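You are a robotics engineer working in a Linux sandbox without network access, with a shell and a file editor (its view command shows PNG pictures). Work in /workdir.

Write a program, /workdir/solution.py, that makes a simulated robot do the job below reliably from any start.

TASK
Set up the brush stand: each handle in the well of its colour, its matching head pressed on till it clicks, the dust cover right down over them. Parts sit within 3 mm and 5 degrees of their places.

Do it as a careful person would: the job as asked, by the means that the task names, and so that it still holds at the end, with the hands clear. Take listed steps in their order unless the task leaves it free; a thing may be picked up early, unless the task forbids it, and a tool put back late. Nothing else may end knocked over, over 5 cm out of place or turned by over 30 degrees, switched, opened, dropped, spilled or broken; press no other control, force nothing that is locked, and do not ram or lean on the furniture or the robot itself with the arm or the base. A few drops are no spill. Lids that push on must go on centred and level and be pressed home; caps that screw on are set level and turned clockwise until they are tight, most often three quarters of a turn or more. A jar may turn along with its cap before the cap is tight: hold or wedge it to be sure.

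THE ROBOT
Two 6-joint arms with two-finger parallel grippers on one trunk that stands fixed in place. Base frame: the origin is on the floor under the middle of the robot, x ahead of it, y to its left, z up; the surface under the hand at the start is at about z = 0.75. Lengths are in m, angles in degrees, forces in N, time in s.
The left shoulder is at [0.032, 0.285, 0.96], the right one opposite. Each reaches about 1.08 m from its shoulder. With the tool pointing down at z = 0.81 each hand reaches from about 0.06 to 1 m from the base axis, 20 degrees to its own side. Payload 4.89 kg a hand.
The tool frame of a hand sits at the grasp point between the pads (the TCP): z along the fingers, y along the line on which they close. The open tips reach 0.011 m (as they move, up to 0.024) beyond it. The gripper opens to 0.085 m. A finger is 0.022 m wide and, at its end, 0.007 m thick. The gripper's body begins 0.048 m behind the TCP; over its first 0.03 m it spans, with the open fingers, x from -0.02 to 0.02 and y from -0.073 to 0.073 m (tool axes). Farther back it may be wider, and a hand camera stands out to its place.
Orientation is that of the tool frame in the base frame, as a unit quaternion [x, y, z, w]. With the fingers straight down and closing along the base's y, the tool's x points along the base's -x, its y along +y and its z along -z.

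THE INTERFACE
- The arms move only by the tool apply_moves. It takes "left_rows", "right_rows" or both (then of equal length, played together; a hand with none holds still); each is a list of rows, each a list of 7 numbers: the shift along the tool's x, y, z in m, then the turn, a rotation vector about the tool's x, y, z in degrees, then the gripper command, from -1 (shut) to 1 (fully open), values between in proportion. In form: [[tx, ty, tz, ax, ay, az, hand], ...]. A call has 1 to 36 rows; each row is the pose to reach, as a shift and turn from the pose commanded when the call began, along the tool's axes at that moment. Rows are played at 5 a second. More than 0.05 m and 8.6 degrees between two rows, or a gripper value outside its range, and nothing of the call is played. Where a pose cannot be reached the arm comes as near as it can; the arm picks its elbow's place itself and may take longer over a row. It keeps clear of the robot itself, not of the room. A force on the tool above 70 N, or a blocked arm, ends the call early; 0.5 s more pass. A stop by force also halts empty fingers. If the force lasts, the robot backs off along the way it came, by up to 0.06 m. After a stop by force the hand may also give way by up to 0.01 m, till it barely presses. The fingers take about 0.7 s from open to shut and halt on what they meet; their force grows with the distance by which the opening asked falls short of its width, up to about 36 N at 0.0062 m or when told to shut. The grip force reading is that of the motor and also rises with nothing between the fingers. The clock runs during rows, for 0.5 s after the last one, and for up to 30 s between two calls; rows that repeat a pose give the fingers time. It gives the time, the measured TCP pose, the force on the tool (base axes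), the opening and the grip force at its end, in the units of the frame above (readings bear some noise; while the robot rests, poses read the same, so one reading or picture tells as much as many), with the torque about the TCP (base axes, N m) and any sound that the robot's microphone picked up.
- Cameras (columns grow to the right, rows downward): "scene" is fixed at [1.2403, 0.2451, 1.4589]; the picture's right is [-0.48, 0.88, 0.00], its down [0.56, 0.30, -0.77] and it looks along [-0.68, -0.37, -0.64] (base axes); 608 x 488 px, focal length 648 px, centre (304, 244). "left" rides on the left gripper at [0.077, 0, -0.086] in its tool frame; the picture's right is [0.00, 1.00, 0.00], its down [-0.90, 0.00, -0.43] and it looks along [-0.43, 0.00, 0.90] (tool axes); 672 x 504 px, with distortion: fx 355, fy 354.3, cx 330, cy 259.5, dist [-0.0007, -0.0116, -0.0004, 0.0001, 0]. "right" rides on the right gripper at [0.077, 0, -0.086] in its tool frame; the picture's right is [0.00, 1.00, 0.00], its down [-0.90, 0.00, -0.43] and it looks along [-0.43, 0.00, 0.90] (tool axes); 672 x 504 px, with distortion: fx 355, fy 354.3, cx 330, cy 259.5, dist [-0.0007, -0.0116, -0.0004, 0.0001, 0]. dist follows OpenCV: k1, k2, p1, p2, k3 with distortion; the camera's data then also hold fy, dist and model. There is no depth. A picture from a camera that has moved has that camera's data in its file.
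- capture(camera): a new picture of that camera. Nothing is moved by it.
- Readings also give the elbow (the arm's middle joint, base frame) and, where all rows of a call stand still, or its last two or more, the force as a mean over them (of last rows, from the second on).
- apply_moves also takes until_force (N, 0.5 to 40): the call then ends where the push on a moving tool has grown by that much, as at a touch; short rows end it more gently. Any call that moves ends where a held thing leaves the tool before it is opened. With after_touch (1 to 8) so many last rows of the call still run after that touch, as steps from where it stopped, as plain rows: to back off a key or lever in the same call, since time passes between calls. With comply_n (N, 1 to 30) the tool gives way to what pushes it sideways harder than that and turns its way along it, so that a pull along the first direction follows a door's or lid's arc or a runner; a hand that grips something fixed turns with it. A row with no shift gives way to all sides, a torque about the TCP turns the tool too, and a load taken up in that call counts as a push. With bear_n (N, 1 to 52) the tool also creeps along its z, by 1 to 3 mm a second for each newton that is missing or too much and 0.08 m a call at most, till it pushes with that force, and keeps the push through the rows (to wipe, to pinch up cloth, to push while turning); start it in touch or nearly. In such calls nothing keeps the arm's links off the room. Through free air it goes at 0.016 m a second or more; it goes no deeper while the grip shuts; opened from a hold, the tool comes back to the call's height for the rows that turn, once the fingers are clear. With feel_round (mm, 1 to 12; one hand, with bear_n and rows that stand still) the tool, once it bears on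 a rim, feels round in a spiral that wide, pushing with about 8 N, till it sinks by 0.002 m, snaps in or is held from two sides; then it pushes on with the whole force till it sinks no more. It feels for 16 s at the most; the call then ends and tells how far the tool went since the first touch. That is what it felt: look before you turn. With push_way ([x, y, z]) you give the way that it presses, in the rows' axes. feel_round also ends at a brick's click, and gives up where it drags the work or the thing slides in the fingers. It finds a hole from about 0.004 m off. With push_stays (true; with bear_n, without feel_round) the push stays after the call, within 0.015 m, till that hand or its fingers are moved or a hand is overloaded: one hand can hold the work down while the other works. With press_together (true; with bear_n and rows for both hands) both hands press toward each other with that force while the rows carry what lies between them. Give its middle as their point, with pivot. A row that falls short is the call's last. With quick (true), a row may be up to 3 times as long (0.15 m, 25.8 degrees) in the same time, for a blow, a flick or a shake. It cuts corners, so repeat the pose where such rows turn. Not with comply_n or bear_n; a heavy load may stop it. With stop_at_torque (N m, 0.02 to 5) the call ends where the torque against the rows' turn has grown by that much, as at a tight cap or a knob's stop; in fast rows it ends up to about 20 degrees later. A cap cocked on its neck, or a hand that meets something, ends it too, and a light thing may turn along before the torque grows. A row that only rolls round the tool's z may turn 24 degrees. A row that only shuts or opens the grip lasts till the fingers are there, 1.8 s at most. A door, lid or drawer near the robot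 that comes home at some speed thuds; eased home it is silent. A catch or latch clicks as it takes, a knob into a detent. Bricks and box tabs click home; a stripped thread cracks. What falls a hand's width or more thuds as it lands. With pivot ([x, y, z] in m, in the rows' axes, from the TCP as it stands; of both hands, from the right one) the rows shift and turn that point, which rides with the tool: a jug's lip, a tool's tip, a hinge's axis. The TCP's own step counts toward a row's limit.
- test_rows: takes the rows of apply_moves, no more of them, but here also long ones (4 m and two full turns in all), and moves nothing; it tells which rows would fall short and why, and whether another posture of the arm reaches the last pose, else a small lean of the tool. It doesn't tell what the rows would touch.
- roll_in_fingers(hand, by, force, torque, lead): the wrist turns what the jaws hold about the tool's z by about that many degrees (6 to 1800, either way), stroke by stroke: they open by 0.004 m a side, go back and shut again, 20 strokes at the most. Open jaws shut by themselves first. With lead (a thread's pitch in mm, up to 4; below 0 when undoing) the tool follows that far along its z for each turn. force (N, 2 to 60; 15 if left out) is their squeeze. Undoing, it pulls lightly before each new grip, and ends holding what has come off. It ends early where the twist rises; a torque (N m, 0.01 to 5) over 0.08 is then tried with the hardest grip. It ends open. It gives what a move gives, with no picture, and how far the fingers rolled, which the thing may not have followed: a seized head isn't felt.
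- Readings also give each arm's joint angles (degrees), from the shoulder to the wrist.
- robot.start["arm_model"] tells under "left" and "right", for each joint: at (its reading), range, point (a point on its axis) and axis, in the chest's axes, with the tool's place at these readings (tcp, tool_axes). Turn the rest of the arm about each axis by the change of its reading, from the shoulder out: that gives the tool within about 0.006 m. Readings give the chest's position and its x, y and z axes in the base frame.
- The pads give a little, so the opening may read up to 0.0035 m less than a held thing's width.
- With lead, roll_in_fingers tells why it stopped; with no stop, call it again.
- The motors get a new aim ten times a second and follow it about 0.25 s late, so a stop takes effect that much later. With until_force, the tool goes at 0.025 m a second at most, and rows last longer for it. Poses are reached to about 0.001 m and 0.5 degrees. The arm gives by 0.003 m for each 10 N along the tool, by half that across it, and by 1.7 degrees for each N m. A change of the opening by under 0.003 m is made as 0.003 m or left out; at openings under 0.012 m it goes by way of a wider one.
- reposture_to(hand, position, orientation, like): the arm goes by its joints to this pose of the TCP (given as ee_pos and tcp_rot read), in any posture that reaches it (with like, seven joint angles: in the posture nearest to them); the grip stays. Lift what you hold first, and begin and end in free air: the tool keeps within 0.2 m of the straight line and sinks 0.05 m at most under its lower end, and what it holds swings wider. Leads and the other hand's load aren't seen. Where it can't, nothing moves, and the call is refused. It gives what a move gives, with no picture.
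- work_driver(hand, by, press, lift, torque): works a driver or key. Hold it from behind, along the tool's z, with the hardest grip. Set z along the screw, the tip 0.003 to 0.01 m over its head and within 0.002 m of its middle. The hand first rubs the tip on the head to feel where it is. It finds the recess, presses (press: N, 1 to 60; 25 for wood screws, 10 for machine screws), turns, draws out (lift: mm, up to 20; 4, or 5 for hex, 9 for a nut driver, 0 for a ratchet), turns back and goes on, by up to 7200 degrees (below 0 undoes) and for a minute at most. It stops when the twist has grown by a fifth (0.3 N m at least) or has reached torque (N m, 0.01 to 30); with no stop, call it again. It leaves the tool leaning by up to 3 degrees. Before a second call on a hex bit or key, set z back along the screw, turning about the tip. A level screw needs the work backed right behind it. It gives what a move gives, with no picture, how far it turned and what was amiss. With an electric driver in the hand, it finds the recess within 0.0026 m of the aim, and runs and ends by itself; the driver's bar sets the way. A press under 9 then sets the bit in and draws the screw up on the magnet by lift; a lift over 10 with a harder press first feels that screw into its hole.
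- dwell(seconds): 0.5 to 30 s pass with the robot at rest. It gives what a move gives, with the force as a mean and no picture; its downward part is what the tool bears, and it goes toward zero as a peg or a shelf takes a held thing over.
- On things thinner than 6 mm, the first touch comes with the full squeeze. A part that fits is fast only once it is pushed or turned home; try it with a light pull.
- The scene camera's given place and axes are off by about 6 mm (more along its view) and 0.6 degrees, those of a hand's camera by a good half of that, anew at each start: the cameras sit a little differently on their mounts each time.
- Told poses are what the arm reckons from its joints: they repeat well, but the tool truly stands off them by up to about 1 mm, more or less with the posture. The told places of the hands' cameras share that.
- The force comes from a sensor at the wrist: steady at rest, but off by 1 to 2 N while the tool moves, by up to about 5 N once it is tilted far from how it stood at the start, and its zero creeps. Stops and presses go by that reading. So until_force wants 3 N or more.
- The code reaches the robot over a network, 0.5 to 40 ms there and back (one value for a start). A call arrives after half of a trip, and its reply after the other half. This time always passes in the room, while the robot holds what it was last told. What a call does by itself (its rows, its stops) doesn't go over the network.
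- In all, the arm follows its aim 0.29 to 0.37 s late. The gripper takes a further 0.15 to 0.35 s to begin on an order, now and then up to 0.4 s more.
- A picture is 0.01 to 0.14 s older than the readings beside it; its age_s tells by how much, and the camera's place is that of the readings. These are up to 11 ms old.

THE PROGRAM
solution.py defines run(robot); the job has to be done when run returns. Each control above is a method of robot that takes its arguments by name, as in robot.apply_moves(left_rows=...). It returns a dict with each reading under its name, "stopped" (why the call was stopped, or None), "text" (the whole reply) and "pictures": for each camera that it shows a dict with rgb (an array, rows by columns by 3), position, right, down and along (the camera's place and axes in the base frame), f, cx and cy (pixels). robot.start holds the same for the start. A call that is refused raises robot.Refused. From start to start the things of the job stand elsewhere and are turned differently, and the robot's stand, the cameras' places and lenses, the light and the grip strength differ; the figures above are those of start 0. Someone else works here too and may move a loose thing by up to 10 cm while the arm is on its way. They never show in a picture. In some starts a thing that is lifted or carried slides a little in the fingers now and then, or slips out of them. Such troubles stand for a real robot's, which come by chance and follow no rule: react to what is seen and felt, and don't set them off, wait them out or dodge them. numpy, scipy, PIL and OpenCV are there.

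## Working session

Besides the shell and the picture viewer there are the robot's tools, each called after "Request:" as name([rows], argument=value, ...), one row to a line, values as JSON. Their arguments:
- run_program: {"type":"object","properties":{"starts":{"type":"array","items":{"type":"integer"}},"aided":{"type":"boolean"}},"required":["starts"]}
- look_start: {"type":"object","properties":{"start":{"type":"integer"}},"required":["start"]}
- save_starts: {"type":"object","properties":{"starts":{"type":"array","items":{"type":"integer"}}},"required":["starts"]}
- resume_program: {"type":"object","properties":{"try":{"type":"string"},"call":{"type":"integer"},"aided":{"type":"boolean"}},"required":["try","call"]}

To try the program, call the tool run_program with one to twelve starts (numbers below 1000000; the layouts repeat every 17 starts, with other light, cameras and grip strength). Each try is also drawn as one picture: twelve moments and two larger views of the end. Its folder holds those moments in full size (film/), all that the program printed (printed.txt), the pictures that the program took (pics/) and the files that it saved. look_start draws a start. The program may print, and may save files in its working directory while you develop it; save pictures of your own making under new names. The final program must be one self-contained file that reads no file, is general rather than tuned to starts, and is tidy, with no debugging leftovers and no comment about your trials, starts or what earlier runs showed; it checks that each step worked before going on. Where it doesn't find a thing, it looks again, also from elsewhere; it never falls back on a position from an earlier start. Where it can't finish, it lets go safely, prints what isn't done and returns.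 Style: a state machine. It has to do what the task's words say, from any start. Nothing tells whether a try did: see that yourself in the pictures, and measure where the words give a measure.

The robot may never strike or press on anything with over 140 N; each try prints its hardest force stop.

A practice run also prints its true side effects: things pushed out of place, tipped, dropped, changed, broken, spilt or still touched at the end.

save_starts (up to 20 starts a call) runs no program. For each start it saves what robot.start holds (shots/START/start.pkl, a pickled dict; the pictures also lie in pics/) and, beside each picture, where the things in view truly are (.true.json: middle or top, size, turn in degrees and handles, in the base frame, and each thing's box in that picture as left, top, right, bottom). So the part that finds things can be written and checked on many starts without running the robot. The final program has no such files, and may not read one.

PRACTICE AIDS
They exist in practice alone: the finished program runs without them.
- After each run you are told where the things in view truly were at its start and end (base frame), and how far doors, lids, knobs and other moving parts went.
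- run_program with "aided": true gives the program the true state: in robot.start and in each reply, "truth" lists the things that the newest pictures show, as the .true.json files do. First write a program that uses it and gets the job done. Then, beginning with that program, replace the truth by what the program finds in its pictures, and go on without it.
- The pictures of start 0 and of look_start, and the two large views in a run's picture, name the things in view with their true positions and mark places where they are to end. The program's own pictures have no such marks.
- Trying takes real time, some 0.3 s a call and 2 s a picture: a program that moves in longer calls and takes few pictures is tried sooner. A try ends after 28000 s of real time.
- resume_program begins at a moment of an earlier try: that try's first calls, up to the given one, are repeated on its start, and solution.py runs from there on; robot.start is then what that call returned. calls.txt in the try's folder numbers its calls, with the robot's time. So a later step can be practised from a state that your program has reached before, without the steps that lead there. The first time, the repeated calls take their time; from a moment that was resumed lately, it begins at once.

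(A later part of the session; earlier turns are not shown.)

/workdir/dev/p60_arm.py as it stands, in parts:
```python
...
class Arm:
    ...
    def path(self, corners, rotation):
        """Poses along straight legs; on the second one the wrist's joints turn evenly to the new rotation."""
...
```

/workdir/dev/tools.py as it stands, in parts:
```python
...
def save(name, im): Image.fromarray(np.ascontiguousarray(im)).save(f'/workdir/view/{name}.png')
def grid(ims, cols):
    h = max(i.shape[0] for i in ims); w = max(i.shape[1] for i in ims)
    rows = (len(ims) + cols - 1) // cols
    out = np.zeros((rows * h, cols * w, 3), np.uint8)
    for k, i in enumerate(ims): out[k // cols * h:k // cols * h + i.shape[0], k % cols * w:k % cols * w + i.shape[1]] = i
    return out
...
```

View /workdir/view/a.png

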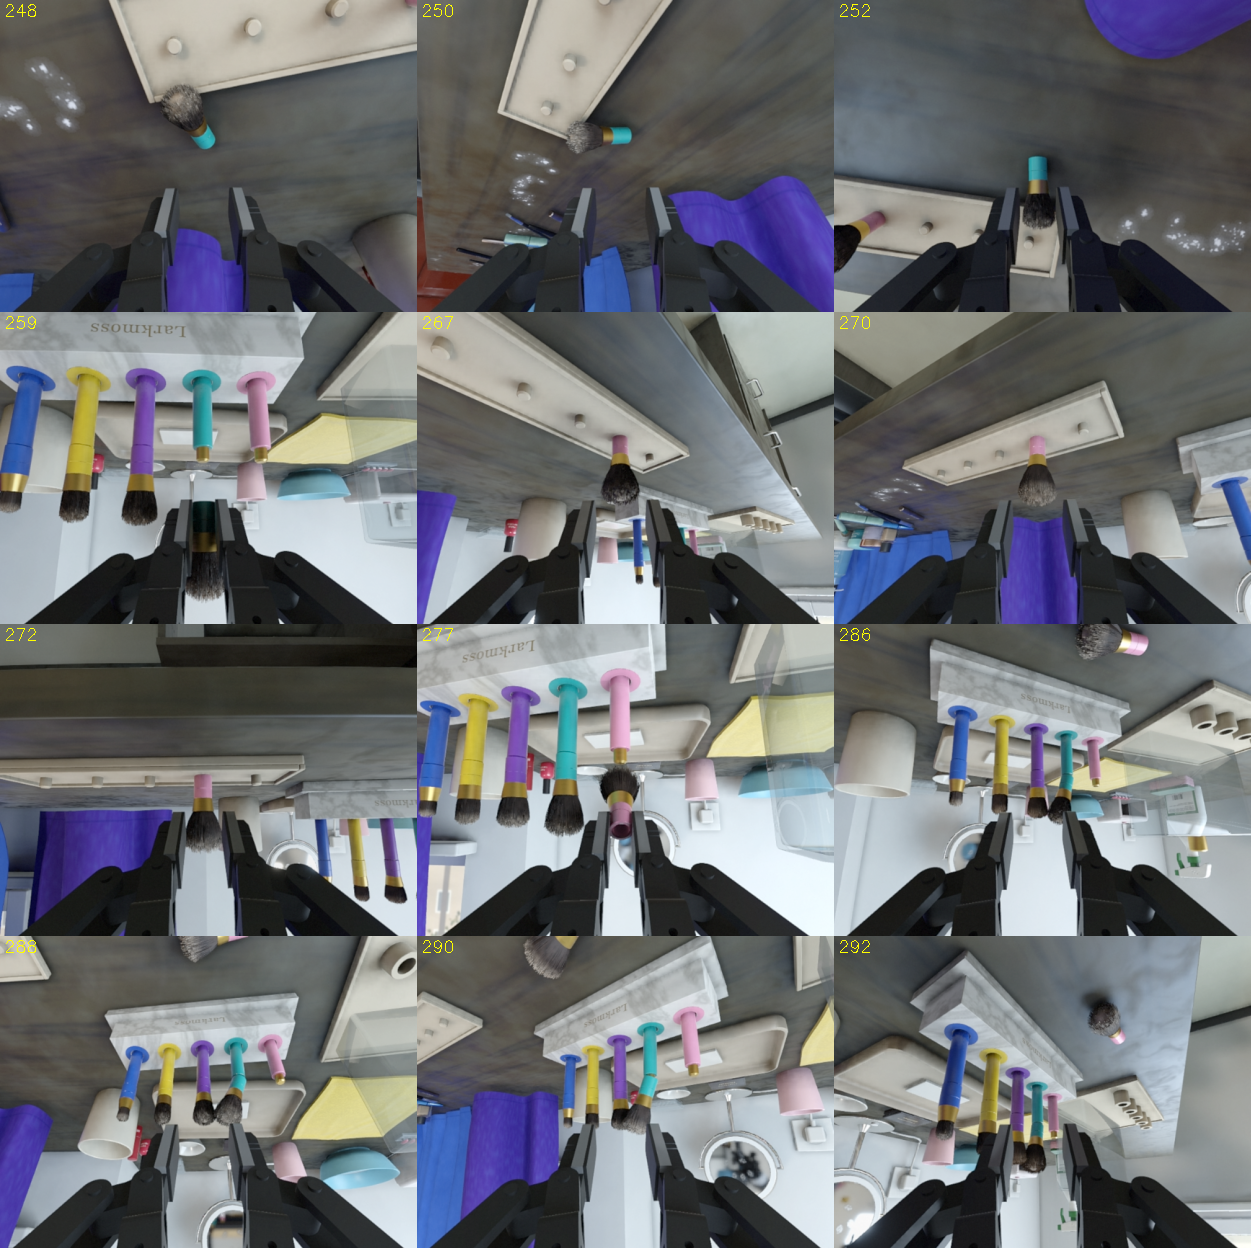

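```bash
cd /workdir/dev; cat > /tmp/z.py <<'E'
import sys,glob,cv2,numpy as np
from PIL import Image
sys.path.insert(0,'/workdir/dev')
from tools import save,grid
d='/workdir/runs/028_start4003'; ims=[]
for n,(x,y) in [(277,(260,230)),(286,(370,250)),(288,(375,240)),(290,(360,230))]:
    f=glob.glob(f'{d}/pics/{n:03d}_*.png')[0]; im=np.array(Image.open(f).convert('RGB')); im=np.clip(255*(im/255.)**.7,0,255).astype(np.uint8)
    c=im[max(0,y-130):y+130,x-75:x+75]; ims.append(cv2.resize(c,None,fx=2,fy=2,interpolation=cv2.INTER_CUBIC))
save('a',grid(ims,4))
E
python3 /tmp/z.py; cat p60_arm.py
```

```text
# ---------------------------------------------------------------- moving an arm

class Trouble(Exception):
    """A step did not go as it should."""


@dataclass
class Load:
    """What a hand holds, in its tool frame. The side is the cover's long way."""
    rod: Rod
    side: np.ndarray
    width: float

    def foot(self):
        """The middle of the end that goes first into the seat."""
        return self.rod.at(-COVER_HEIGHT * (self.rod.shape == KNOB))

    def cover(self, position, rotation):
        """The held cover in the base frame."""
        return Slab(position + rotation @ self.rod.at(KNOB_HEIGHT), azimuth(rotation @ self.side))

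    def slide_down(self, distance):
        self.rod.base = self.rod.at(-distance)

    def balls(self):
        shape = self.rod.shape
        if shape == KNOB:
            half = np.array([*COVER_SIZE, 0.0]) / 2
            axes = np.stack([self.side, np.cross(self.rod.axis, self.side), self.rod.axis])
            points = self.rod.base + box_points(np.array([-half - COVER_HEIGHT * UP, half]), 0.02) @ axes
            return np.column_stack([points, np.zeros(len(points))])
        s = np.linspace(shape.radius, shape.length - max(shape.radius, shape.tuft_radius), 9)
        return np.column_stack([self.rod.at(s), np.linspace(shape.radius, max(shape.radius, shape.tuft_radius), 9)])


class Arm:
    """One arm with its hand camera. The aim is the pose last commanded, from which rows are counted."""

    def __init__(self, robot, hand, room):
        self.robot, self.hand, self.room = robot, hand, room
        self.snaps = 0
        self.take_readings(robot.start)
        self.aim, self.aim_rotation = self.position, self.rotation
        self.opening = FULL_OPENING
        self.camera = Camera(robot.start["pictures"][hand], self.position, self.rotation)
        self.calibrated = False
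        self.load = None

    def take_readings(self, reply):
        self.position = np.array(reply[f"{self.hand}_ee_pos"], float)
        self.rotation = Rot.from_quat(reply[f"{self.hand}_tcp_rot"]).as_matrix()
        self.width = reply[f"{self.hand}_gripper_width"]
        self.snaps += "heard: snap" in reply["text"]

    def natural_yaw(self, point):
        return azimuth(point - ARM_BASE * MIRROR[self.hand])

    def holds(self):
        """Whether the fingers still stand apart on something."""
        return self.opening == 0 and self.width > 0.005

    def view(self):
        picture = self.robot.capture(camera=self.hand)["pictures"][self.hand]
        return View(picture, self.camera, self.position, self.rotation, self.width)

    def play(self, positions, rotations, **options):
        """Send poses as the rows of one call; gives the reason why it was stopped, if it was."""
        shifts = (positions - self.aim) @ self.aim_rotation
        turns = Rot.from_matrix(self.aim_rotation.T @ rotations).as_rotvec(degrees=True)
        rows = np.column_stack([shifts, turns, np.full(len(shifts), 2 * self.opening / FULL_OPENING - 1)])
        reply = self.robot.apply_moves(**{f"{self.hand}_rows": rows.tolist()}, **options)
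        self.take_readings(reply)
        self.aim, self.aim_rotation = positions[-1], rotations[-1]
        return reply["stopped"]

    def follow_readings(self):
        """Take the aim to be the measured pose or, if only a joint's friction parts them, to be nearer to it."""
        shift, swing = self.position - self.aim, Rot.from_matrix(self.rotation @ self.aim_rotation.T).as_rotvec()
        share = 0.4 if np.linalg.norm(shift) < 0.0015 and np.linalg.norm(swing) < 0.011 else 1.0
        self.aim = self.aim + share * shift
        self.aim_rotation = Rot.from_rotvec(share * swing).as_matrix() @ self.aim_rotation

    def check_load(self):
        if self.load and not self.holds():
            raise Trouble(f"the {self.load.rod.shape} slipped out of the fingers")

    def follow(self, positions, rotations):
        """Go through poses in free air and come to rest at the last."""
        while len(positions):
            turned = Rot.from_matrix(self.aim_rotation.T @ rotations[:34]).magnitude()
            count = int(np.argmax(np.append(turned, np.pi) > 2.5))
            rows = [*range(count)] + [count - 1] * 2 * (count == len(positions))
            allowed = 0.006 + 0.03 * np.linalg.norm(positions[count - 1] - self.aim)
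            stopped = self.play(positions[rows], rotations[rows])
            astray = np.linalg.norm(self.position - self.aim) > allowed
            self.follow_readings()
            self.check_load()
            if stopped or astray:
                raise Trouble(f"the {self.hand} arm did not get through: {stopped or 'it fell short'}")
            positions, rotations = positions[count:], rotations[count:]

    def line(self, position, rotation, step):
        rotation = self.aim_rotation if rotation is None else rotation
        swing = Rot.from_matrix(rotation @ self.aim_rotation.T).as_rotvec()
        count = int(np.ceil(max(np.linalg.norm(position - self.aim) / step, np.linalg.norm(swing) / 0.1, 1)))
        parts = np.arange(1, count + 1)[:, None] / count
        return self.aim + parts * (position - self.aim), Rot.from_rotvec(parts * swing).as_matrix() @ self.aim_rotation

    def move(self, position, rotation=None, step=0.02):
        self.follow(*self.line(position, rotation, step))

    def touch(self, position, force, step=0.003):
        """Go straight toward a position until the push has grown by the force; tells whether it met something."""
        start, way = self.aim, unit(position - self.aim)
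        positions, rotations = self.line(position, None, step)
        for rows in np.array_split(np.arange(len(positions)), -(-len(positions) // 36)):
            stopped = self.play(positions[rows], rotations[rows], until_force=force)
            touched = bool(stopped) and "was asked" in stopped
            if touched:
                self.aim = start + way * ((self.position - start) @ way)
            elif stopped:
                self.follow_readings()
            self.check_load()
            if touched:
                return True
            if stopped:
                raise Trouble(f"the {self.hand} arm did not get through: {stopped}")
        held_back = (position - self.position) @ way > 0.0025
        if held_back:
            self.move(self.position)
        return held_back

    def set_opening(self, opening):
        self.opening = float(np.clip(opening, 0, FULL_OPENING))
        self.play(np.tile(self.aim, (5, 1)), np.tile(self.aim_rotation, (5, 1, 1)))

    def balls(self, positions, rotations, opening=None):
        opening = (self.load.width if self.load else self.opening) if opening is None else opening
        return body_balls(self.hand, opening, positions, rotations, self.load)

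    def path(self, corners, rotation):
        """Poses along straight legs; on the second one the wrist's joints turn evenly to the new rotation."""
        step, degrees = (0.022, 5.5) if self.load else (0.04, 7.5)
        ends = posture(self.hand, np.array(corners[1:3]), np.array([self.aim_rotation, rotation])).wrist_angles
        fine = rotations_from(self.hand, np.linspace(*ends, 41))
        swept = 40 * np.degrees(Rot.from_matrix(np.swapaxes(fine[:-1], 1, 2) @ fine[1:]).magnitude().max())
        positions, angles = [], []
        for leg, (start, end) in enumerate(zip(corners, corners[1:])):
            count = int(np.ceil(max(np.linalg.norm(end - start) / step, (leg == 1) * max(swept / degrees, 1))))
            positions.append(np.linspace(start, end, count + 1)[1:])
            angles.append(np.linspace(ends[int(leg > 1)], ends[int(leg > 0)], count + 1)[1:])
        return np.concatenate(positions), rotations_from(self.hand, np.concatenate(angles))

    def ways(self, start, end):
        """Corners of ways between two points, the better ones first.

        A load may drop, so it is kept low and away from the table's edge."""
        low, high = sorted([start[2], end[2]])
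        levels, edge = high + np.array([0.0, 0.015, 0.03, 0.06, 0.1, 0.15, 0.2]), 0.0
        if self.load:
            levels = np.append(np.arange(low, high - 0.015, 0.02), levels)
            edge = min(start[0], end[0], self.room.landmarks()[:, 0].min() + 0.04)
        ways = [] if self.load else [(0.0, [start, start, end, end])]
        for level, *backs in itertools.product(levels, (0.0, 0.05, 0.12), (0.0, 0.045, 0.065, 0.09, 0.15)):
            first, last = (np.array([*point[:2], level]) - back * heading(self.natural_yaw(point) / 2)
                           for point, back in zip((start, end), backs))
            beyond_edge = max(edge - min(first[0], last[0]), 0.0)
            cost = level * (3 if self.load else 1) + 3 * backs[0] + backs[1] + 12 * beyond_edge
            ways.append((cost, [start, first, last, np.array([*last[:2], max(level, end[2])]), end]))
        return [corners for _, corners in sorted(ways, key=lambda way: way[0])]

    def travel(self, position, rotation, opening=None):
        """Go to a pose by a way that keeps clear of everything known, setting the opening as it goes.

        What is nearer than the margin at either end may be that near there, but less and less so on the way."""
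        def gaps(positions, rotations):
            balls = self.balls(positions, rotations, None if opening is None else max(opening, self.opening))
            return np.array([clearance([solid], *balls) for solid in solids])

        solids, margin = self.room.solids() + self.room.bounds(), 0.015 if self.load else 0.02
        ends = np.array([self.aim, position])
        at_ends = gaps(ends, np.array([self.aim_rotation, rotation]))[:, None]
        best = (-0.55, None)
        for corners in self.ways(*ends):
            positions, rotations = self.path(corners, rotation)
            if np.all(np.isfinite(posture(self.hand, positions, rotations).strain)):
                gone = np.linalg.norm(positions[:, None] - ends, axis=2)
                wanted = np.minimum((at_ends - 0.001 + 0.1 * gone).min(axis=2), margin)
                spare = np.min((gaps(positions, rotations) - wanted) / np.maximum(np.abs(wanted), 0.002))
                best = max(best, (spare, (positions, rotations)), key=lambda item: item[0])
                if spare >= 0:
                    break
        if best[1] is None:
            raise Trouble(f"the {self.hand} arm has no free way")
        self.opening = self.opening if opening is None else opening
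        self.follow(*best[1])

    def viewpoints(self, target, wishes, part=None, opening=0.03):
        """For each wish (yaw, pitch, distance) the nearest free pose from which the camera sees the target."""
        grid = np.array(list(itertools.product(self.natural_yaw(target) + np.arange(-90, 91, 15),
                                               (-15, 0, 15, 28, 40, 50), (0.16, 0.19, 0.23, 0.28, 0.35, 0.44))))
        rotations = np.array([tool_rotation(yaw, pitch) for yaw, pitch, _ in grid])
        lean = np.radians(CAMERA_LEAN - 7)
        sights = rotations @ np.array([-np.sin(lean), 0.0, np.cos(lean)])
        positions = target - grid[:, 2:] * sights - rotations @ CAMERA_PLACE
        costs = posture(self.hand, positions, rotations).strain
        near = np.flatnonzero(np.isfinite(costs))
        rays = target - sights[near, None] * np.arange(0.012, 0.15, 0.006)[:, None]
        costs[near] += 4 * (1 - ramp(distances(self.room.solids(part), rays).min(axis=1), -0.004, 0.006))
        poses, solids = [], self.room.solids() + self.room.bounds()
        for wish in wishes:
            total = costs + np.linalg.norm((grid - wish) / [25, 18, 0.07], axis=1)
            order = np.argsort(total)[:min(len(near), 120)]
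            for batch in np.array_split(order, 10):
                free = batch[clearance(solids, *self.balls(positions[batch], rotations[batch], opening)) > 0.022]
                if len(free):
                    poses.append((positions[free[0]], rotations[free[0]]))
                    costs = costs + 4 * (1 - ramp(np.linalg.norm(sights - sights[free[0]], axis=1), 0.15, 0.55))
                    break
        return poses

    def look(self, target, wishes, part=None):
        """Pictures of a target from near the wished viewpoints."""
        opening = None if self.load else 0.03
        views = []
        for position, rotation in self.viewpoints(target, wishes, part, opening):
            self.travel(position, rotation, opening)
            views.append(self.view())
        return views

    def park(self):
        position, rotation = np.array([0.5, -0.46, 1.08]) * MIRROR[self.hand], tool_rotation(0.0, 5.0)
        if np.linalg.norm(position - self.aim) > 0.01:
            self.travel(position, rotation)
```

View /workdir/view/a.png

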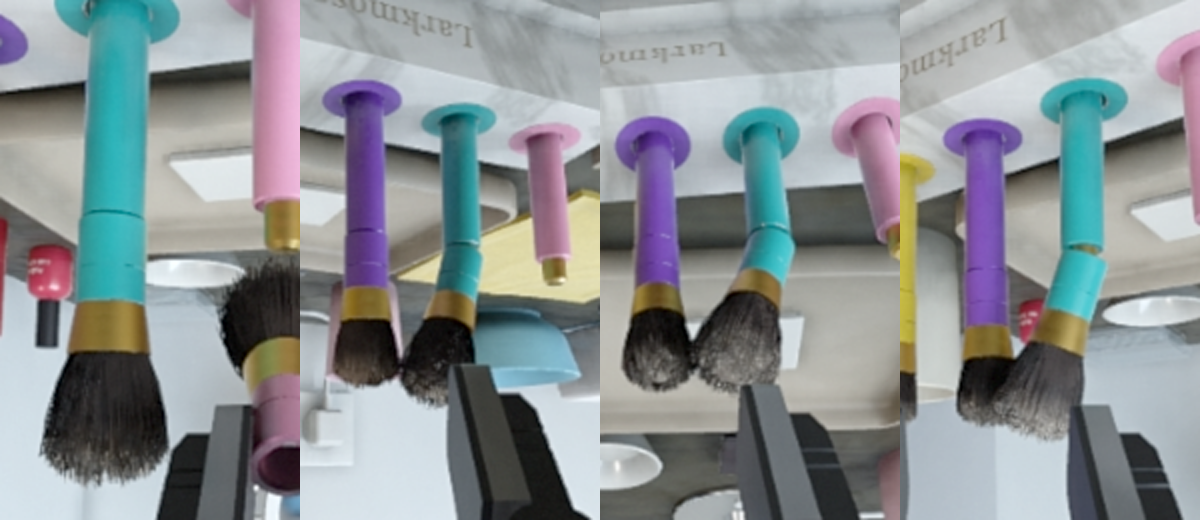

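```bash
cd /workdir/dev; cat p40_rods.py
```

```text
# ---------------------------------------------------------------- finding handles and heads

def facing(eye, bases, axes, s):
    """For rods seen from the eye: the way across them toward the eye, the way to their side, and how side-on."""
    sight = unit(eye - bases - s * axes)
    side = np.cross(axes, sight)
    side_on = np.linalg.norm(side, axis=-1)
    side = unit(side)
    return np.cross(side, axes), side, side_on


def behind_tuft(eye, points, shape, bases, axes):
    """Whether a head's own bristles stand between the eye and the points."""
    if not shape.tuft_radius:
        return np.zeros(points.shape[:-1], bool)
    way, to_tuft = unit(eye - points), bases + axes * (shape.length - shape.tuft_radius) - points
    return (dot(way, to_tuft)[..., 0] > 0) & (np.linalg.norm(np.cross(way, to_tuft), axis=-1) < shape.tuft_radius)


def likeness(views, shape, bases, axes):
    """For each supposed place of a rod, how well the pictures show it there: up to 1.

    Of a standing handle only the upper half counts."""
    bases, axes, r, end = bases[:, None], axes[:, None], shape.radius, shape.body_end
    body = [(s, angle, r) for s in np.linspace(0.002, end - 0.002, 4) for angle in (-45, 0, 45)]
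    gold = [(s, angle, min(r, shape.gold_radius)) for s in (end + 0.003, end + 0.008) for angle in (-25, 25)]
    beside = [(s, angle, r + 0.003) for s in np.linspace(0.002, end, 4) for angle in (-90, 90)]
    beyond = [(shape.gold_end + 0.005, angle, r) for angle in (-30, 0, 30)]
    if shape.kind == "head":
        beyond += [(-0.006, angle, r) for angle in (-60, 60, 0)]
    s, angle, radius = np.array(body + gold + beside + beyond).T[..., None]
    body, gold, beside, beyond = np.split(np.arange(len(s)), np.cumsum([len(body), len(gold), len(beside)]))
    if shape.kind == "handle":
        s = np.where((axes[..., 2:] > 0.9) & (s < end), (s + end) / 2, s)
    scores, weights = [], []
    for view in views:
        toward, side, side_on = facing(view.eye, bases, axes, end / 2)
        points = bases + s * axes + radius * (np.cos(np.radians(angle)) * toward + np.sin(np.radians(angle)) * side)
        pixels = view.project(points)
        seen = (sample(view.free(), pixels) > 0.99) & ~behind_tuft(view.eye, points, shape, bases, axes)

        def share(colour, group):
            values = sample(view.mask(colour), pixels[:, group]) * seen[:, group]
            return values.sum(axis=1) / np.maximum(seen[:, group].sum(axis=1), 1)

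        capped = 0.25 * share("yellow", gold) + 0.15 * (share("gold", gold) - share("gold", body))
        scores.append(share(shape.colour, body) * (0.6 + capped)
                      - 0.6 * share(shape.colour, beside) - 0.4 * share(shape.colour, beyond))
        weights.append(seen[:, body].mean(axis=1) * ramp(side_on[:, 0], 0.25, 0.7))
    weights = np.array(weights) * (0.4 + np.clip(scores, 0, 1))
    return (np.array(scores) * weights).sum(axis=0) / np.maximum(weights.sum(axis=0), 1.2)


def resting_guesses(view, pixel, shape, room):
    """Ways in which a rod may stand, lie or lean, given the pixel of the middle of its coloured body."""
    bases, axes, table_z, high = [], [], room.table_z, STAND_HEIGHT + shape.radius
    heights = [shape.radius + 0.001, 0.016, 0.027] + [high] * room.over_stand(view.at_height(pixel, table_z + high)[0])
    if shape.kind == "head":
        standing = [(0.0, 0.008), (0.008, 0.008)]
        lying = itertools.product(heights, (-25, 0, 15, 35, 55), range(0, 360, 20))
    else:
        standing = itertools.product((0.008, 0.012), (0.045, 0.052, 0.06))
        lying = itertools.product(heights, range(-60, 61, 15), range(0, 360, 10))
    for floor, middle in standing:
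        bases.append(view.at_height(pixel, table_z + floor + middle)[0] - middle * UP)
        axes.append(UP)
    heights, rises, yaws = np.array(list(lying)).T
    rises, ray = np.radians(rises)[:, None], view.rays(pixel)[0]
    leaning = heading(yaws) * np.cos(rises) + UP * np.sin(rises)
    heights = table_z + heights[:, None] + shape.body_end / 2 * np.maximum(np.abs(np.sin(rises)) - 0.1, 0)
    middles = view.eye + ray * (heights - view.eye[2]) / min(ray[2], -1e-3)
    return np.concatenate([bases, middles - leaning * shape.body_end / 2]), np.concatenate([axes, leaning])


def polish(views, rod, spread=0.003):
    """The most alike place of a rod near the given one, and its likeness."""
    random, shape, half = np.random.default_rng(0), rod.shape, rod.shape.body_end / 2
    middle, axis = rod.at(half), rod.axis
    for sigma in spread * 0.7 ** np.arange(6):
        middles = middle + random.normal(0, sigma, (120, 3))
        axes = unit(axis + random.normal(0, sigma / (half + 0.015), (120, 3)))
        middles[0], axes[0] = middle, axis
        best = np.argsort(likeness(views, shape, middles - half * axes, axes))[-8:]
        middle, axis = middles[best].mean(axis=0), unit(axes[best].mean(axis=0))
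    rod = Rod(shape, middle - half * axis, axis)
    return rod, float(likeness(views, shape, rod.base[None], axis[None])[0])


def second_best(scores):
    """What two pictures agree on, where there are two."""
    return sorted(scores)[-2:][0]


def agreement(views, rod):
    return second_best([likeness([view, view], rod.shape, rod.base[None], rod.axis[None])[0] for view in views])


def search_rod(views, shape, room):
    """The best match for a rod, where it was last seen or else anywhere in the pictures, or None."""
    last, table_z = room.rods.get(shape), room.table_z
    if last:
        rod, score = polish(views, last, 0.002)
        if score > 0.65 and agreement(views, rod) > 0.55 and room.could_hold(rod):
            return rod
    seeds = [(1.0, last)] if last else []
    for view in views:
        for pixel, area in view.blobs(shape.colour, 15):
            distance = np.linalg.norm(view.at_height(pixel, table_z + 0.01)[0] - view.eye)
            full = 2 * shape.radius * (shape.body_end + shape.radius) * (view.focal[0] / distance) ** 2
            if distance < 0.45 and 0.1 < area / full < 3.5:
                bases, axes = resting_guesses(view, pixel, shape, room)
                scores = likeness(views, shape, bases, axes)
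                kinds = np.digitize(np.abs(axes[:, 2]), (0.3, 0.99))
                for kind in range(3):
                    best = np.argmax(np.where(kinds == kind, scores, -1))
                    seeds.append((scores[best], Rod(shape, bases[best], axes[best])))
    seeds.sort(key=lambda seed: -seed[0])
    found = [polish(views, rod) for score, rod in seeds[:10] if score > 0.15]
    found = [(rod, score) for rod, score in found
             if score > 0.55 and agreement(views, rod) > 0.42 and room.could_hold(rod)]
    return max(found, key=lambda pair: pair[1], default=[None])[0]


def find_on_spigot(views, seat):
    """A head that sits on its own handle, loosely or pressed home, or None."""
    rod, score = polish(views, Rod(seat.shape, seat.at(0.005), UP))
    error = rod.base - seat.base
    return rod if score > 0.55 and -0.003 < error[2] < 0.012 and np.hypot(*error[:2]) < 0.005 else None


def outline_plan(shape, first):
    """What makes up a rod's outline from s = first on.

    Sides are (s from, s to, radius from, radius to, colour); ends are (s, radius, way, is a free end, colour)."""
    r, end, own = shape.radius, shape.body_end, shape.colour
    sides = [(first + 0.002, end - 0.0015, r, r, own)]
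    if shape.kind == "head":
        radii = np.interp([0.2, 0.8], [0, 1], [r, shape.gold_radius])
        sides.append((end + 0.002, shape.gold_end - 0.002, *radii, "yellow"))
        ends = [(0.0, r, -1, True, own), (shape.gold_end if own == "yellow" else end, r, 1, False, own)]
    else:
        sides.append((end + 0.003, shape.gold_end - 0.0015, shape.gold_radius, shape.gold_radius, "yellow"))
        ends = [(0.0006, r - 0.001, -1, True, own), (shape.gold_end - 0.0005, 0.0033, 1, True, "yellow")]
        ends += [(end, shape.gold_radius, 1, False, own)] * (own != "yellow")
    return sides, [item for item in ends if item[0] >= first]


def first_seen(rod):
    """From where on a rod shows: the foot of a standing handle is hidden in its cup or well."""
    return 0.036 * (rod.shape.kind == "handle" and rod.upright)


def rod_outline(view, rod, first):
    """Points on a rod's outline in a picture, with their tangents, outward ways and colours."""
    toward, side, side_on = facing(view.eye, rod.base, rod.axis, (first + rod.shape.body_end) / 2)
    distance = max(np.linalg.norm(np.cross(view.eye - rod.base, rod.axis)), 0.02)
    sides, ends = outline_plan(rod.shape, first)
    pieces = []
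    for (s0, s1, r0, r1, colour), sign in itertools.product(sides, (-1, 1)):
        out = unit(sign * side + r0 / distance * toward)
        for part in np.linspace(0, 1, int(np.clip((s1 - s0) / 0.0013, 3, 16))):
            pieces.append((rod.at(s0 + part * (s1 - s0)) + (r0 + part * (r1 - r0)) * out, rod.axis, out, colour))
    for s, radius, way, free, colour in ends:
        face_shows = free and (view.eye - rod.at(s)) @ rod.axis * way > 0
        for angle in np.radians(np.linspace(-55, 55, 9)):
            out = np.cos(angle) * toward * (-1 if face_shows else 1) + np.sin(angle) * side
            pieces.append((rod.at(s) + radius * out, np.cross(rod.axis, out), way * rod.axis, colour))
    points, tangents, outward, colours = map(np.array, zip(*pieces))
    seen = ~behind_tuft(view.eye, points, rod.shape, rod.base, rod.axis) & (side_on > 0.3)
    return points[seen], tangents[seen], outward[seen], colours[seen]


def rod_edges(view, rod, first, reach):
    """The points of a rod's outline that the picture shows clearly, with their edge pixels and normals."""
    points, tangents, outward, colours = rod_outline(view, rod, first)
    if len(points) < 6:
        return None
    pixels, normals = outline_normals(view, points, tangents, outward)
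    edges, good = pixels.copy(), sample(view.free(), pixels) > 0.99
    for colour in set(colours):
        part = colours == colour
        edges[part], fall = find_edges(view.strength(colour), pixels[part], normals[part], reach)
        good[part] &= (fall > 0.02) & (sample(view.mask(colour), edges[part] - 2.5 * normals[part]) > 0.5)
    return points[good], edges[good], normals[good]


def fit_rod(views, rod, first=0.0, slack=(0.01, 0.01, 0.01, 1.0, 1.0)):
    """Move a rod until its outline (from s = first on) lies on the pictures' edges.

    slack is the doubt in the given place (across, across, along) and lean. Gives the rod and the doubt that is
    left in its place, or None where the edges are not there."""
    half, origin, frame = (first + rod.shape.body_end) / 2, rod, frame_along(rod.axis)

    def posed(x):
        axis = unit(origin.axis + frame[:, :2] @ x[3:5])
        return Rod(origin.shape, origin.at(half) + frame @ x[:3] - half * axis, axis)

    def misfit(x):
        moved = posed(x)
        swing = Rot.from_rotvec(np.cross(rod.axis, moved.axis)).as_matrix()
        errors = [dot(view.project(moved.base + (points - rod.base) @ swing.T) - edges, normals)[:, 0] + x[5]
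                  for view, (points, edges, normals) in found]
        return np.concatenate(errors + [1.5 * x[:5] / slack, 3 * x[5:]])

    def soft(squares):
        """Cauchy's loss for the edges, plain squares for the priors."""
        loss = np.stack([np.log1p(squares), 1 / (1 + squares), -1 / (1 + squares) ** 2])
        loss[:, -6:] = squares[-6:], np.ones(6), np.zeros(6)
        return loss

    x = np.zeros(6)
    for reach in (7, 4, 2.5):
        found = [(view, edges) for view in views if (edges := rod_edges(view, rod, first, reach))]
        if sum(len(edges[0]) for _, edges in found) < 15:
            return None
        fit = least_squares(misfit, x, loss=soft, f_scale=reach / 3.5, x_scale=[1e-3] * 3 + [0.03] * 2 + [1])
        x, rod = fit.x, posed(fit.x)
    if np.mean(np.abs(fit.fun) < 1.0) < 0.6:
        return None
    return rod, float(np.sqrt(np.linalg.eigvalsh(np.linalg.pinv(fit.jac.T @ fit.jac)[:3, :3])[-1]))


def height_over_support(rod, s):
    """How high the axis of a lying rod is, at s, over its lowest point."""
    shape, level = rod.shape, np.hypot(*rod.axis[:2])
    far = (shape.length - shape.tuft_radius, shape.tuft_radius) if shape.tuft_radius else (shape.body_end, shape.radius)
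    return rod.at(s)[2] - min(rod.base[2] - shape.radius * level, rod.at(far[0])[2] - far[1])


def right_way_round(views, rod):
    """A yellow rod looks much the same from either end, but its gold piece is the redder one."""
    s, lead = np.linspace(0.002, 0.007, 4)[:, None], 0.0
    for view in views:
        toward, side, _ = facing(view.eye, rod.base, rod.axis, 0.0)
        across = 0.004 * toward + np.outer([-0.002, 0.0, 0.002], side)
        pixels = view.project(rod.at(np.array([s, rod.shape.gold_end - s])) + across)
        weights = sample(view.mask("yellow") * view.free(), pixels).prod(axis=0)
        lead += np.sum(weights * np.subtract(*sample(view.hsv()[0], pixels)))
    return rod if lead >= 0 else Rod(rod.shape, rod.at(rod.shape.gold_end), -rod.axis)


def measure_rod(views, rod, table_z):
    """The exact place of a resting rod that is roughly known, or None. What nearly stands, stands plumb."""
    if rod.shape.colour == "yellow" and not rod.upright:
        rod = right_way_round(views, rod)
    first = first_seen(rod)
    fit = fit_rod(views, rod, first)
    if fit is None:
        return None
    rod, middle = fit[0], (first + rod.shape.body_end) / 2
    if angle_between(rod.axis, UP) < (6 if rod.shape.kind == "head" else 1.5):
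        plumb = Rod(rod.shape, rod.at(middle) - middle * UP, UP)
        return (fit_rod(views, plumb, first, (0.01, 0.01, 0.01, 1e-4, 1e-4)) or fit)[0]
    if not rod.upright:
        gaps = rod.base[2] - height_over_support(rod, 0.0) - table_z - np.array([0.0, BOARD_FLOOR])
        gap = gaps[np.argmin(np.abs(gaps))]
        rod.base = rod.base - (gap < 0.002) * gap * UP
    return rod
```

```bash
cd /workdir/dev; cat p70_plan.py
```

```text
# ---------------------------------------------------------------- choosing how to hold a part

APPROACH, FINGER_GAP, ROLL, RELAYING_COST = 0.045, 0.004, 0.012, 3.5
LIFT = {"handle": 0.04, "head": 0.025, "cover": 0.025}
HOVER = {"handle": 0.05, "head": 0.035, "cover": 0.158}


@dataclass
class Grasp:
    """A tool pose from which to close on a rod. One that is not final only serves to lay the rod down anew."""
    position: np.ndarray
    rotation: np.ndarray
    width: float
    cost: float
    gap: float = FINGER_GAP
    final: bool = True

    @property
    def opening(self):
        return self.width + 2 * self.gap

    def reversed(self):
        """The same hold with the camera on the other side."""
        return replace(self, rotation=self.rotation * [-1, -1, 1])

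    def likeness(self, other):
        apart = np.linalg.norm(self.position - other.position) / 0.006
        return np.exp(-apart ** 2 - (np.linalg.norm(self.rotation - other.rotation) / 0.3) ** 2)


def side_grasp(rod, out, lean, bite, s, cost, gap=FINGER_GAP):
    """Fingers that come from the side out, lean degrees off the rod, and end at s, bite beyond its axis."""
    cos, sin, width = np.cos(np.radians(lean)), np.sin(np.radians(lean)), 2 * rod.shape.radius
    x, z = cos * out - sin * rod.axis, -cos * rod.axis - sin * out
    position = rod.at(s) - (bite - PAD_WIDTH / 2 * abs(cos)) * out - tip_depth(width) * z
    return Grasp(position, np.column_stack([x, np.cross(z, x), z]), width, cost, gap)


def upright_grasps(rod):
    """Heads are held by the sleeve, under their bristles; handles above the depth of the well."""
    lowest, bites, leans = {"handle": (0.044, (0.016,), {35: 0.0, 45: 0.1, 55: 0.3}),
                            "head": (0.002, (0.008, 0.005), {55: 0.0, 62: 0.2, 47: 0.3}),
                            "cover": (0.003, (0.015,), {25: 0.0, 35: 0.1, 45: 0.3, 55: 0.6})}[rod.shape.kind]
    for (lean, cost), yaw, deepest in itertools.product(leans.items(), range(-80, 81, 10), bites):
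        out = unit(np.cross(rod.axis, heading(yaw + 90)))
        bite = min(PAD_WIDTH * np.cos(np.radians(lean)) - 0.001, deepest)
        s = lowest + PAD_WIDTH / 2 * np.sin(np.radians(lean))
        yield side_grasp(rod, out, lean, bite, s, cost + abs(yaw) / 300 + 400 * (bites[0] - deepest),
                         FINGER_GAP + 0.003 * (rod.shape == KNOB))


def tuft_grasps(rod):
    """A standing head from above, by its bristles."""
    shape = rod.shape
    for lean, yaw, aside in itertools.product((0, 15, 30), range(-150, 151, 15), (0.0, -0.005, 0.005)):
        out, bite = unit(np.cross(rod.axis, heading(yaw + 90))), PAD_WIDTH / 2 * np.cos(np.radians(lean)) + aside
        grasp = side_grasp(rod, out, lean, bite, shape.length - shape.tuft_radius - 0.009, 1 + 100 * abs(aside))
        yield replace(grasp, width=2 * shape.tuft_radius)


def lying_grasps(rod, leans, more_places=0):
    """From above, with the fingertips as near to what the rod lies on as they can go.

    Beside the places that suit the seat, more may be spread all along the rod."""
    out = -frame_along(rod.axis)[:, 0]
    if rod.shape.kind == "head":
        places, span = {0.006: 0.0, 0.003: 0.2, 0.009: 0.2, 0.0: 0.6}, (-0.005, 0.02)
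    else:
        places, span = {0.045: 0.0, 0.054: 0.4, 0.063: 0.8}, (0.005, 0.075)
    places = {**dict.fromkeys(np.linspace(*span, more_places), 0.6), **places}
    for (lean, lean_cost), (s, place_cost), gap in itertools.product(leans.items(), places.items(), (0.004, 0.002)):
        deepest = min(height_over_support(rod, s + 0.009 * np.sign(90 - lean)) - 0.0008, 0.008)
        for bite in (deepest, 0.0035):
            cost = lean_cost + place_cost + 200 * (FINGER_GAP - gap) + 400 * max(0.0055 - bite, 0)
            yield side_grasp(rod, out, lean, bite, s, cost, gap)


def end_grasps(rod):
    """A lying head between its two ends, for where something stands close beside it."""
    down, length = frame_along(rod.axis)[:, 0], rod.shape.length
    depth = min(height_over_support(rod, 0.0) - 0.0015, height_over_support(rod, length) - 0.0015, 0.005)
    asides = (0.0, -0.004, 0.004, -0.007, 0.007, -0.009, 0.009)
    for aside, skew, lean in itertools.product(asides, (0, -7, 7), (0, -20, 20)):
        rotation = turn(down, skew) @ turn(rod.axis, lean) @ np.column_stack([np.cross(rod.axis, down), rod.axis, down])
        corner = PAD_WIDTH / 2 * abs(rotation[:, 0] @ down) + aside * (rotation[:, 0] @ down)
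        bite = max((depth - corner) / (rotation[:, 2] @ down), 0.003)
        position = rod.at(length / 2) + rotation @ [aside, 0.0, bite - tip_depth(length)]
        yield Grasp(position, rotation, length, 1.0 + 80 * abs(aside) + abs(skew) / 25 + abs(lean) / 50)


def shifting_grasps(rod):
    """Holds that serve only to put a part down elsewhere."""
    if rod.upright:
        return [*upright_grasps(rod), *(tuft_grasps(rod) if rod.shape.kind == "head" else ())]
    grasps = list(lying_grasps(rod, {90: 0.0, 75: 0.1, 105: 0.1, 60: 0.3, 120: 0.3, 42: 0.7, 138: 0.7}, 5))
    if rod.shape.kind == "head":
        grasps += end_grasps(rod)
    return grasps + [grasp.reversed() for grasp in grasps]


def tight_grasps(rod):
    """Holds for a lying rod that is hemmed in: at any gap beside it, or aslant so that it swings into line."""
    grasps = [grasp for grasp in lying_grasps(rod, {90: 0.0}, 36) if grasp.gap < FINGER_GAP]
    for grasp, skew in itertools.product(lying_grasps(rod, {90: 0.0, 65: 0.2, 115: 0.2}, 5), (-35, -18, 18, 35)):
        if grasp.gap == FINGER_GAP:
            tips, swing = grasp.position + tip_depth(grasp.width) * grasp.rotation[:, 2], turn(UP, skew)
            grasps.append(Grasp(tips + swing @ (grasp.position - tips), swing @ grasp.rotation, grasp.width,
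                                grasp.cost + abs(skew) / 25, 0.002 + abs(skew) / 3500))
    return grasps + [grasp.reversed() for grasp in grasps]


def load_of(rod, room, position, rotation, width):
    """The rod as it lies in fingers that have closed on it at this pose and drawn it to their middle."""
    held = rod.relative(position, rotation)
    if abs(held.axis[1]) > 0.7:
        held.base = held.base - held.at(rod.shape.length / 2) * [0, 1, 0]
        side = rotation.T @ np.cross(UP, rod.axis)
    else:
        held = Rod(rod.shape, held.base * [1, 0, 1], unit(held.axis * [1, 0, 1]))
        side = rotation.T @ room.cover.axes()[:, 0] if rod.shape == KNOB else np.array([0.0, 1.0, 0.0])
        side = side if rod.upright else side * np.sign(rotation[:, 1] @ np.cross(UP, rod.axis))
    return Load(held, unit(side - held.axis * (side @ held.axis)), width)


def carrying_poses(load, bases, axes, sides):
    """The tool poses at which the load has these bases, axes and sides."""
    axes, sides = np.broadcast_arrays(axes, sides)
    rotations = (np.stack([sides, np.cross(axes, sides), axes], axis=-1)
                 @ np.stack([load.side, np.cross(load.rod.axis, load.side), load.rod.axis]))
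    return bases - rotations @ load.rod.base, rotations


def visit_costs(hand, solids, width, gap, positions, rotations, rise):
    """What it costs to be at poses, to leave them backward with open fingers and straight up with closed ones."""
    backward = positions[:, None] - rotations[:, None, :, 2] * np.array([0.0, 0.005, 0.02, APPROACH])[:, None]
    upward = positions[:, None] + UP * np.array([0.004, 0.35 * rise, 0.7 * rise, rise])[:, None]
    turns = np.repeat(rotations[:, None], 4, axis=1)
    costs = 2 * np.maximum(posture(hand, backward, turns).strain, posture(hand, upward, turns).strain).max(axis=1)
    for opening, places, first in [(width + 2 * gap, backward, 1), (width + 0.001, upward, 0)]:
        near = np.isfinite(costs)
        if near.any():
            free = clearance(solids, *body_balls(hand, opening, places[near], turns[near]))
            costs[near] += np.where(free.min(axis=1) > 0.0002, 1 - ramp(free[:, first:].min(axis=1), 0, 0.005), np.inf)
    return costs


def plan_standing(hand, room, load, place, yaw):
    """The best way to stand the load in a place that is turned by yaw: its cost, the place and the load's side."""
    shape = load.rod.shape
    yaws = yaw + np.array([0.0, 180.0]) if shape == KNOB else np.arange(10.0, 171.0, 8.0)
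    positions, rotations = carrying_poses(load, place.base, UP, heading(yaws))
    solids = room.solids(shape) if shape.kind != "head" else room.solids(shape, HANDLES[shape.colour])
    costs = visit_costs(hand, solids + room.bounds(), load.width, FINGER_GAP, positions, rotations,
                        HOVER[shape.kind]) + np.abs(wrap(yaws - yaw, 180)) / 150
    return costs.min(), place, heading(yaws[np.argmin(costs)])


def plan_placing(hand, room, load):
    return plan_standing(hand, room, load, room.seat(load.rod.shape), room.stand.yaw)


def free_spots(room, shape):
    """The roomiest spots of the table before the stand, some way apart from one another."""
    landmarks = room.landmarks()
    low, high = landmarks.min(axis=0), landmarks.max(axis=0)
    spots = np.array(list(itertools.product(np.arange(low[0] + 0.03, max(room.stand.centre[0], low[0] + 0.06), 0.02),
                                            np.arange(low[1], high[1], 0.02), [room.table_z + shape.radius])))
    space = np.minimum(distances(room.things(shape), spots), spots[:, 0] - low[0]).clip(max=0.03 + shape.length / 2)
    merit, chosen = space - 0.03 * np.linalg.norm(spots - room.stand.centre, axis=1), []
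    for _ in range(6):
        chosen.append(spots[np.argmax(merit)])
        merit = merit - 0.01 * (np.linalg.norm(spots - chosen[-1], axis=1) < 0.05)
        merit[np.all(spots == chosen[-1], axis=1)] = -np.inf
    return np.array(chosen)


def plan_laying(hand, room, load):
    """Where to put the load down so that it is easy to take again: cost, place and side."""
    shape = load.rod.shape
    if shape == KNOB:
        place = room.cover_aside() if room.cover_wanted_aside else room.cover_home or room.cover
        return plan_standing(hand, room, load, knob_of(place), place.yaw)
    spots, solids = free_spots(room, shape), room.solids(shape) + room.bounds()
    if shape.kind == "head" and abs(load.rod.axis[2]) > 0.85:
        return min((plan_standing(hand, room, load, Rod(shape, spot - shape.radius * UP, UP), 90.0) for spot in spots),
                   key=lambda option: option[0])
    rise = np.arcsin((shape.tuft_radius - shape.radius) / (shape.length - shape.tuft_radius)) * (shape.kind == "head")
    yaws = np.tile(np.arange(0.0, 360.0, 30.0), len(spots))
    axes, sides = heading(yaws) * np.cos(rise) + UP * np.sin(rise), heading(yaws + 90)
    bases = np.repeat(spots, 12, axis=0) - axes * shape.length / 2
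    bases[:, 2] = room.table_z + shape.radius
    positions, rotations = carrying_poses(load, bases + 0.012 * UP, axes, sides)
    costs = visit_costs(hand, solids, load.width, FINGER_GAP, positions, rotations, 0.03)
    space = distances(room.things(shape), bases[:, None] + axes[:, None] * np.linspace(0, shape.length, 5)[:, None])
    costs += 3 * (1 - ramp(space.min(axis=1) - shape.radius, 0.0, 0.02))
    retakes = [next(lying_grasps(Rod(shape, base, axis), {60: 0.0})) for base, axis in zip(bases, axes)]
    positions, rotations = (np.array([getattr(grasp, name) for grasp in retakes]) for name in ("position", "rotation"))
    costs += np.min([visit_costs(other, solids, 0.014, FINGER_GAP, positions + 0.002 * UP, rotations, 0.03)
                     + (other != hand) for other in MIRROR], axis=0) + np.abs(np.abs(wrap(yaws)) - 100) / 200
    best = int(np.argmin(costs))
    return costs[best], Rod(shape, bases[best], axes[best]), sides[best]


def best_grasp(hand, room, rod, grasps, plan_release, failed):
    """The cheapest of the grasps, counting what follows them and their likeness to failed ones, or None."""
    solids = room.solids(rod.shape) + room.bounds()
    for width, gap in {(grasp.width, grasp.gap) for grasp in grasps}:
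        alike = [grasp for grasp in grasps if (grasp.width, grasp.gap) == (width, gap)]
        costs = visit_costs(hand, solids, width, gap, np.array([grasp.position for grasp in alike]),
                            np.array([grasp.rotation for grasp in alike]), LIFT[rod.shape.kind])
        for grasp, cost in zip(alike, costs):
            grasp.cost += cost + 1.5 * sum(grasp.likeness(other) for other in failed)
    best, placing = None, {}
    for grasp in sorted(grasps, key=lambda grasp: grasp.cost):
        if grasp.cost >= (best.cost if best else np.inf):
            break
        load = load_of(rod, room, grasp.position, grasp.rotation, grasp.width)
        key = tuple(np.round([*load.rod.axis, *load.side], 1))
        if key not in placing:
            placing[key] = plan_release(hand, room, load)[0]
        grasp.cost += placing[key]
        if grasp.cost < (best.cost if best else np.inf):
            best = grasp
    return best


def plan_grasp(hand, room, rod, failed):
    """The best grasp, or None."""
    def to_lay_down(grasps):
        grasps = [replace(grasp, cost=grasp.cost + RELAYING_COST, final=False) for grasp in grasps]
        return best_grasp(hand, room, rod, grasps, plan_laying, failed)

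    direct = upright_grasps(rod) if rod.upright else lying_grasps(rod, {58: 0.0, 52: 0.2, 65: 0.1, 72: 0.4})
    in_the_way = rod.shape == KNOB and room.cover_in_the_way()
    best = None if in_the_way else best_grasp(hand, room, rod, list(direct), plan_placing, failed)
    if best and best.cost < RELAYING_COST:
        return best
    best = min(filter(None, [best, to_lay_down(shifting_grasps(rod))]), key=lambda grasp: grasp.cost, default=None)
    return best if best or rod.upright else to_lay_down(tight_grasps(rod))


def rolling_strokes(rod, way):
    """Shut fingertips on a lying rod, leaning back or aside, and the strokes that roll it the given way."""
    for part, sign, back, aside in itertools.product((0.5, 0.15, 0.85), (1, -1), (0, 12, 24), (0, -20, 20, -40, 40)):
        face = turn(np.cross(UP, way), back) @ np.column_stack([way, np.cross(-UP, way), -UP])
        rotation = face @ turn([1, 0, 0], aside) * [sign, sign, 1]
        contact = rod.at(part * rod.shape.body_end) - rod.shape.radius * face[:, 2]
        position = contact - ROLL / 2 * face[:, 0] - rotation @ [0.0, 0.0075 * np.sign(aside) * sign, tip_depth(0)]
        yield back / 20 + abs(aside) / 50 + abs(part - 0.5), position, rotation, ROLL * (way + face[:, 0])


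def plan_rolling(hand, room, rod):
    """How to roll a lying rod into the open: cost, tool pose and stroke."""
    side, line = frame_along(rod.axis)[:, 1], rod.at(np.linspace(0, rod.shape.length, 5))
    solids, best = room.solids(rod.shape) + room.bounds(), (np.inf, None, None, None)
    for way in (side, -side):
        space = distances(room.things(rod.shape), line + ROLL * way + 0.004 * UP).min() - rod.shape.radius
        if space > 0.003:
            costs, starts, rotations, strokes = map(np.array, zip(*rolling_strokes(rod, way)))
            costs += sum(visit_costs(hand, solids, 0.0, 0.0, at, rotations, 0.03) for at in (starts, starts + strokes))
            options = zip(costs - 300 * min(space, 0.015), starts, rotations, strokes)
            best = min(best, *options, key=lambda option: option[0])
    return best
```

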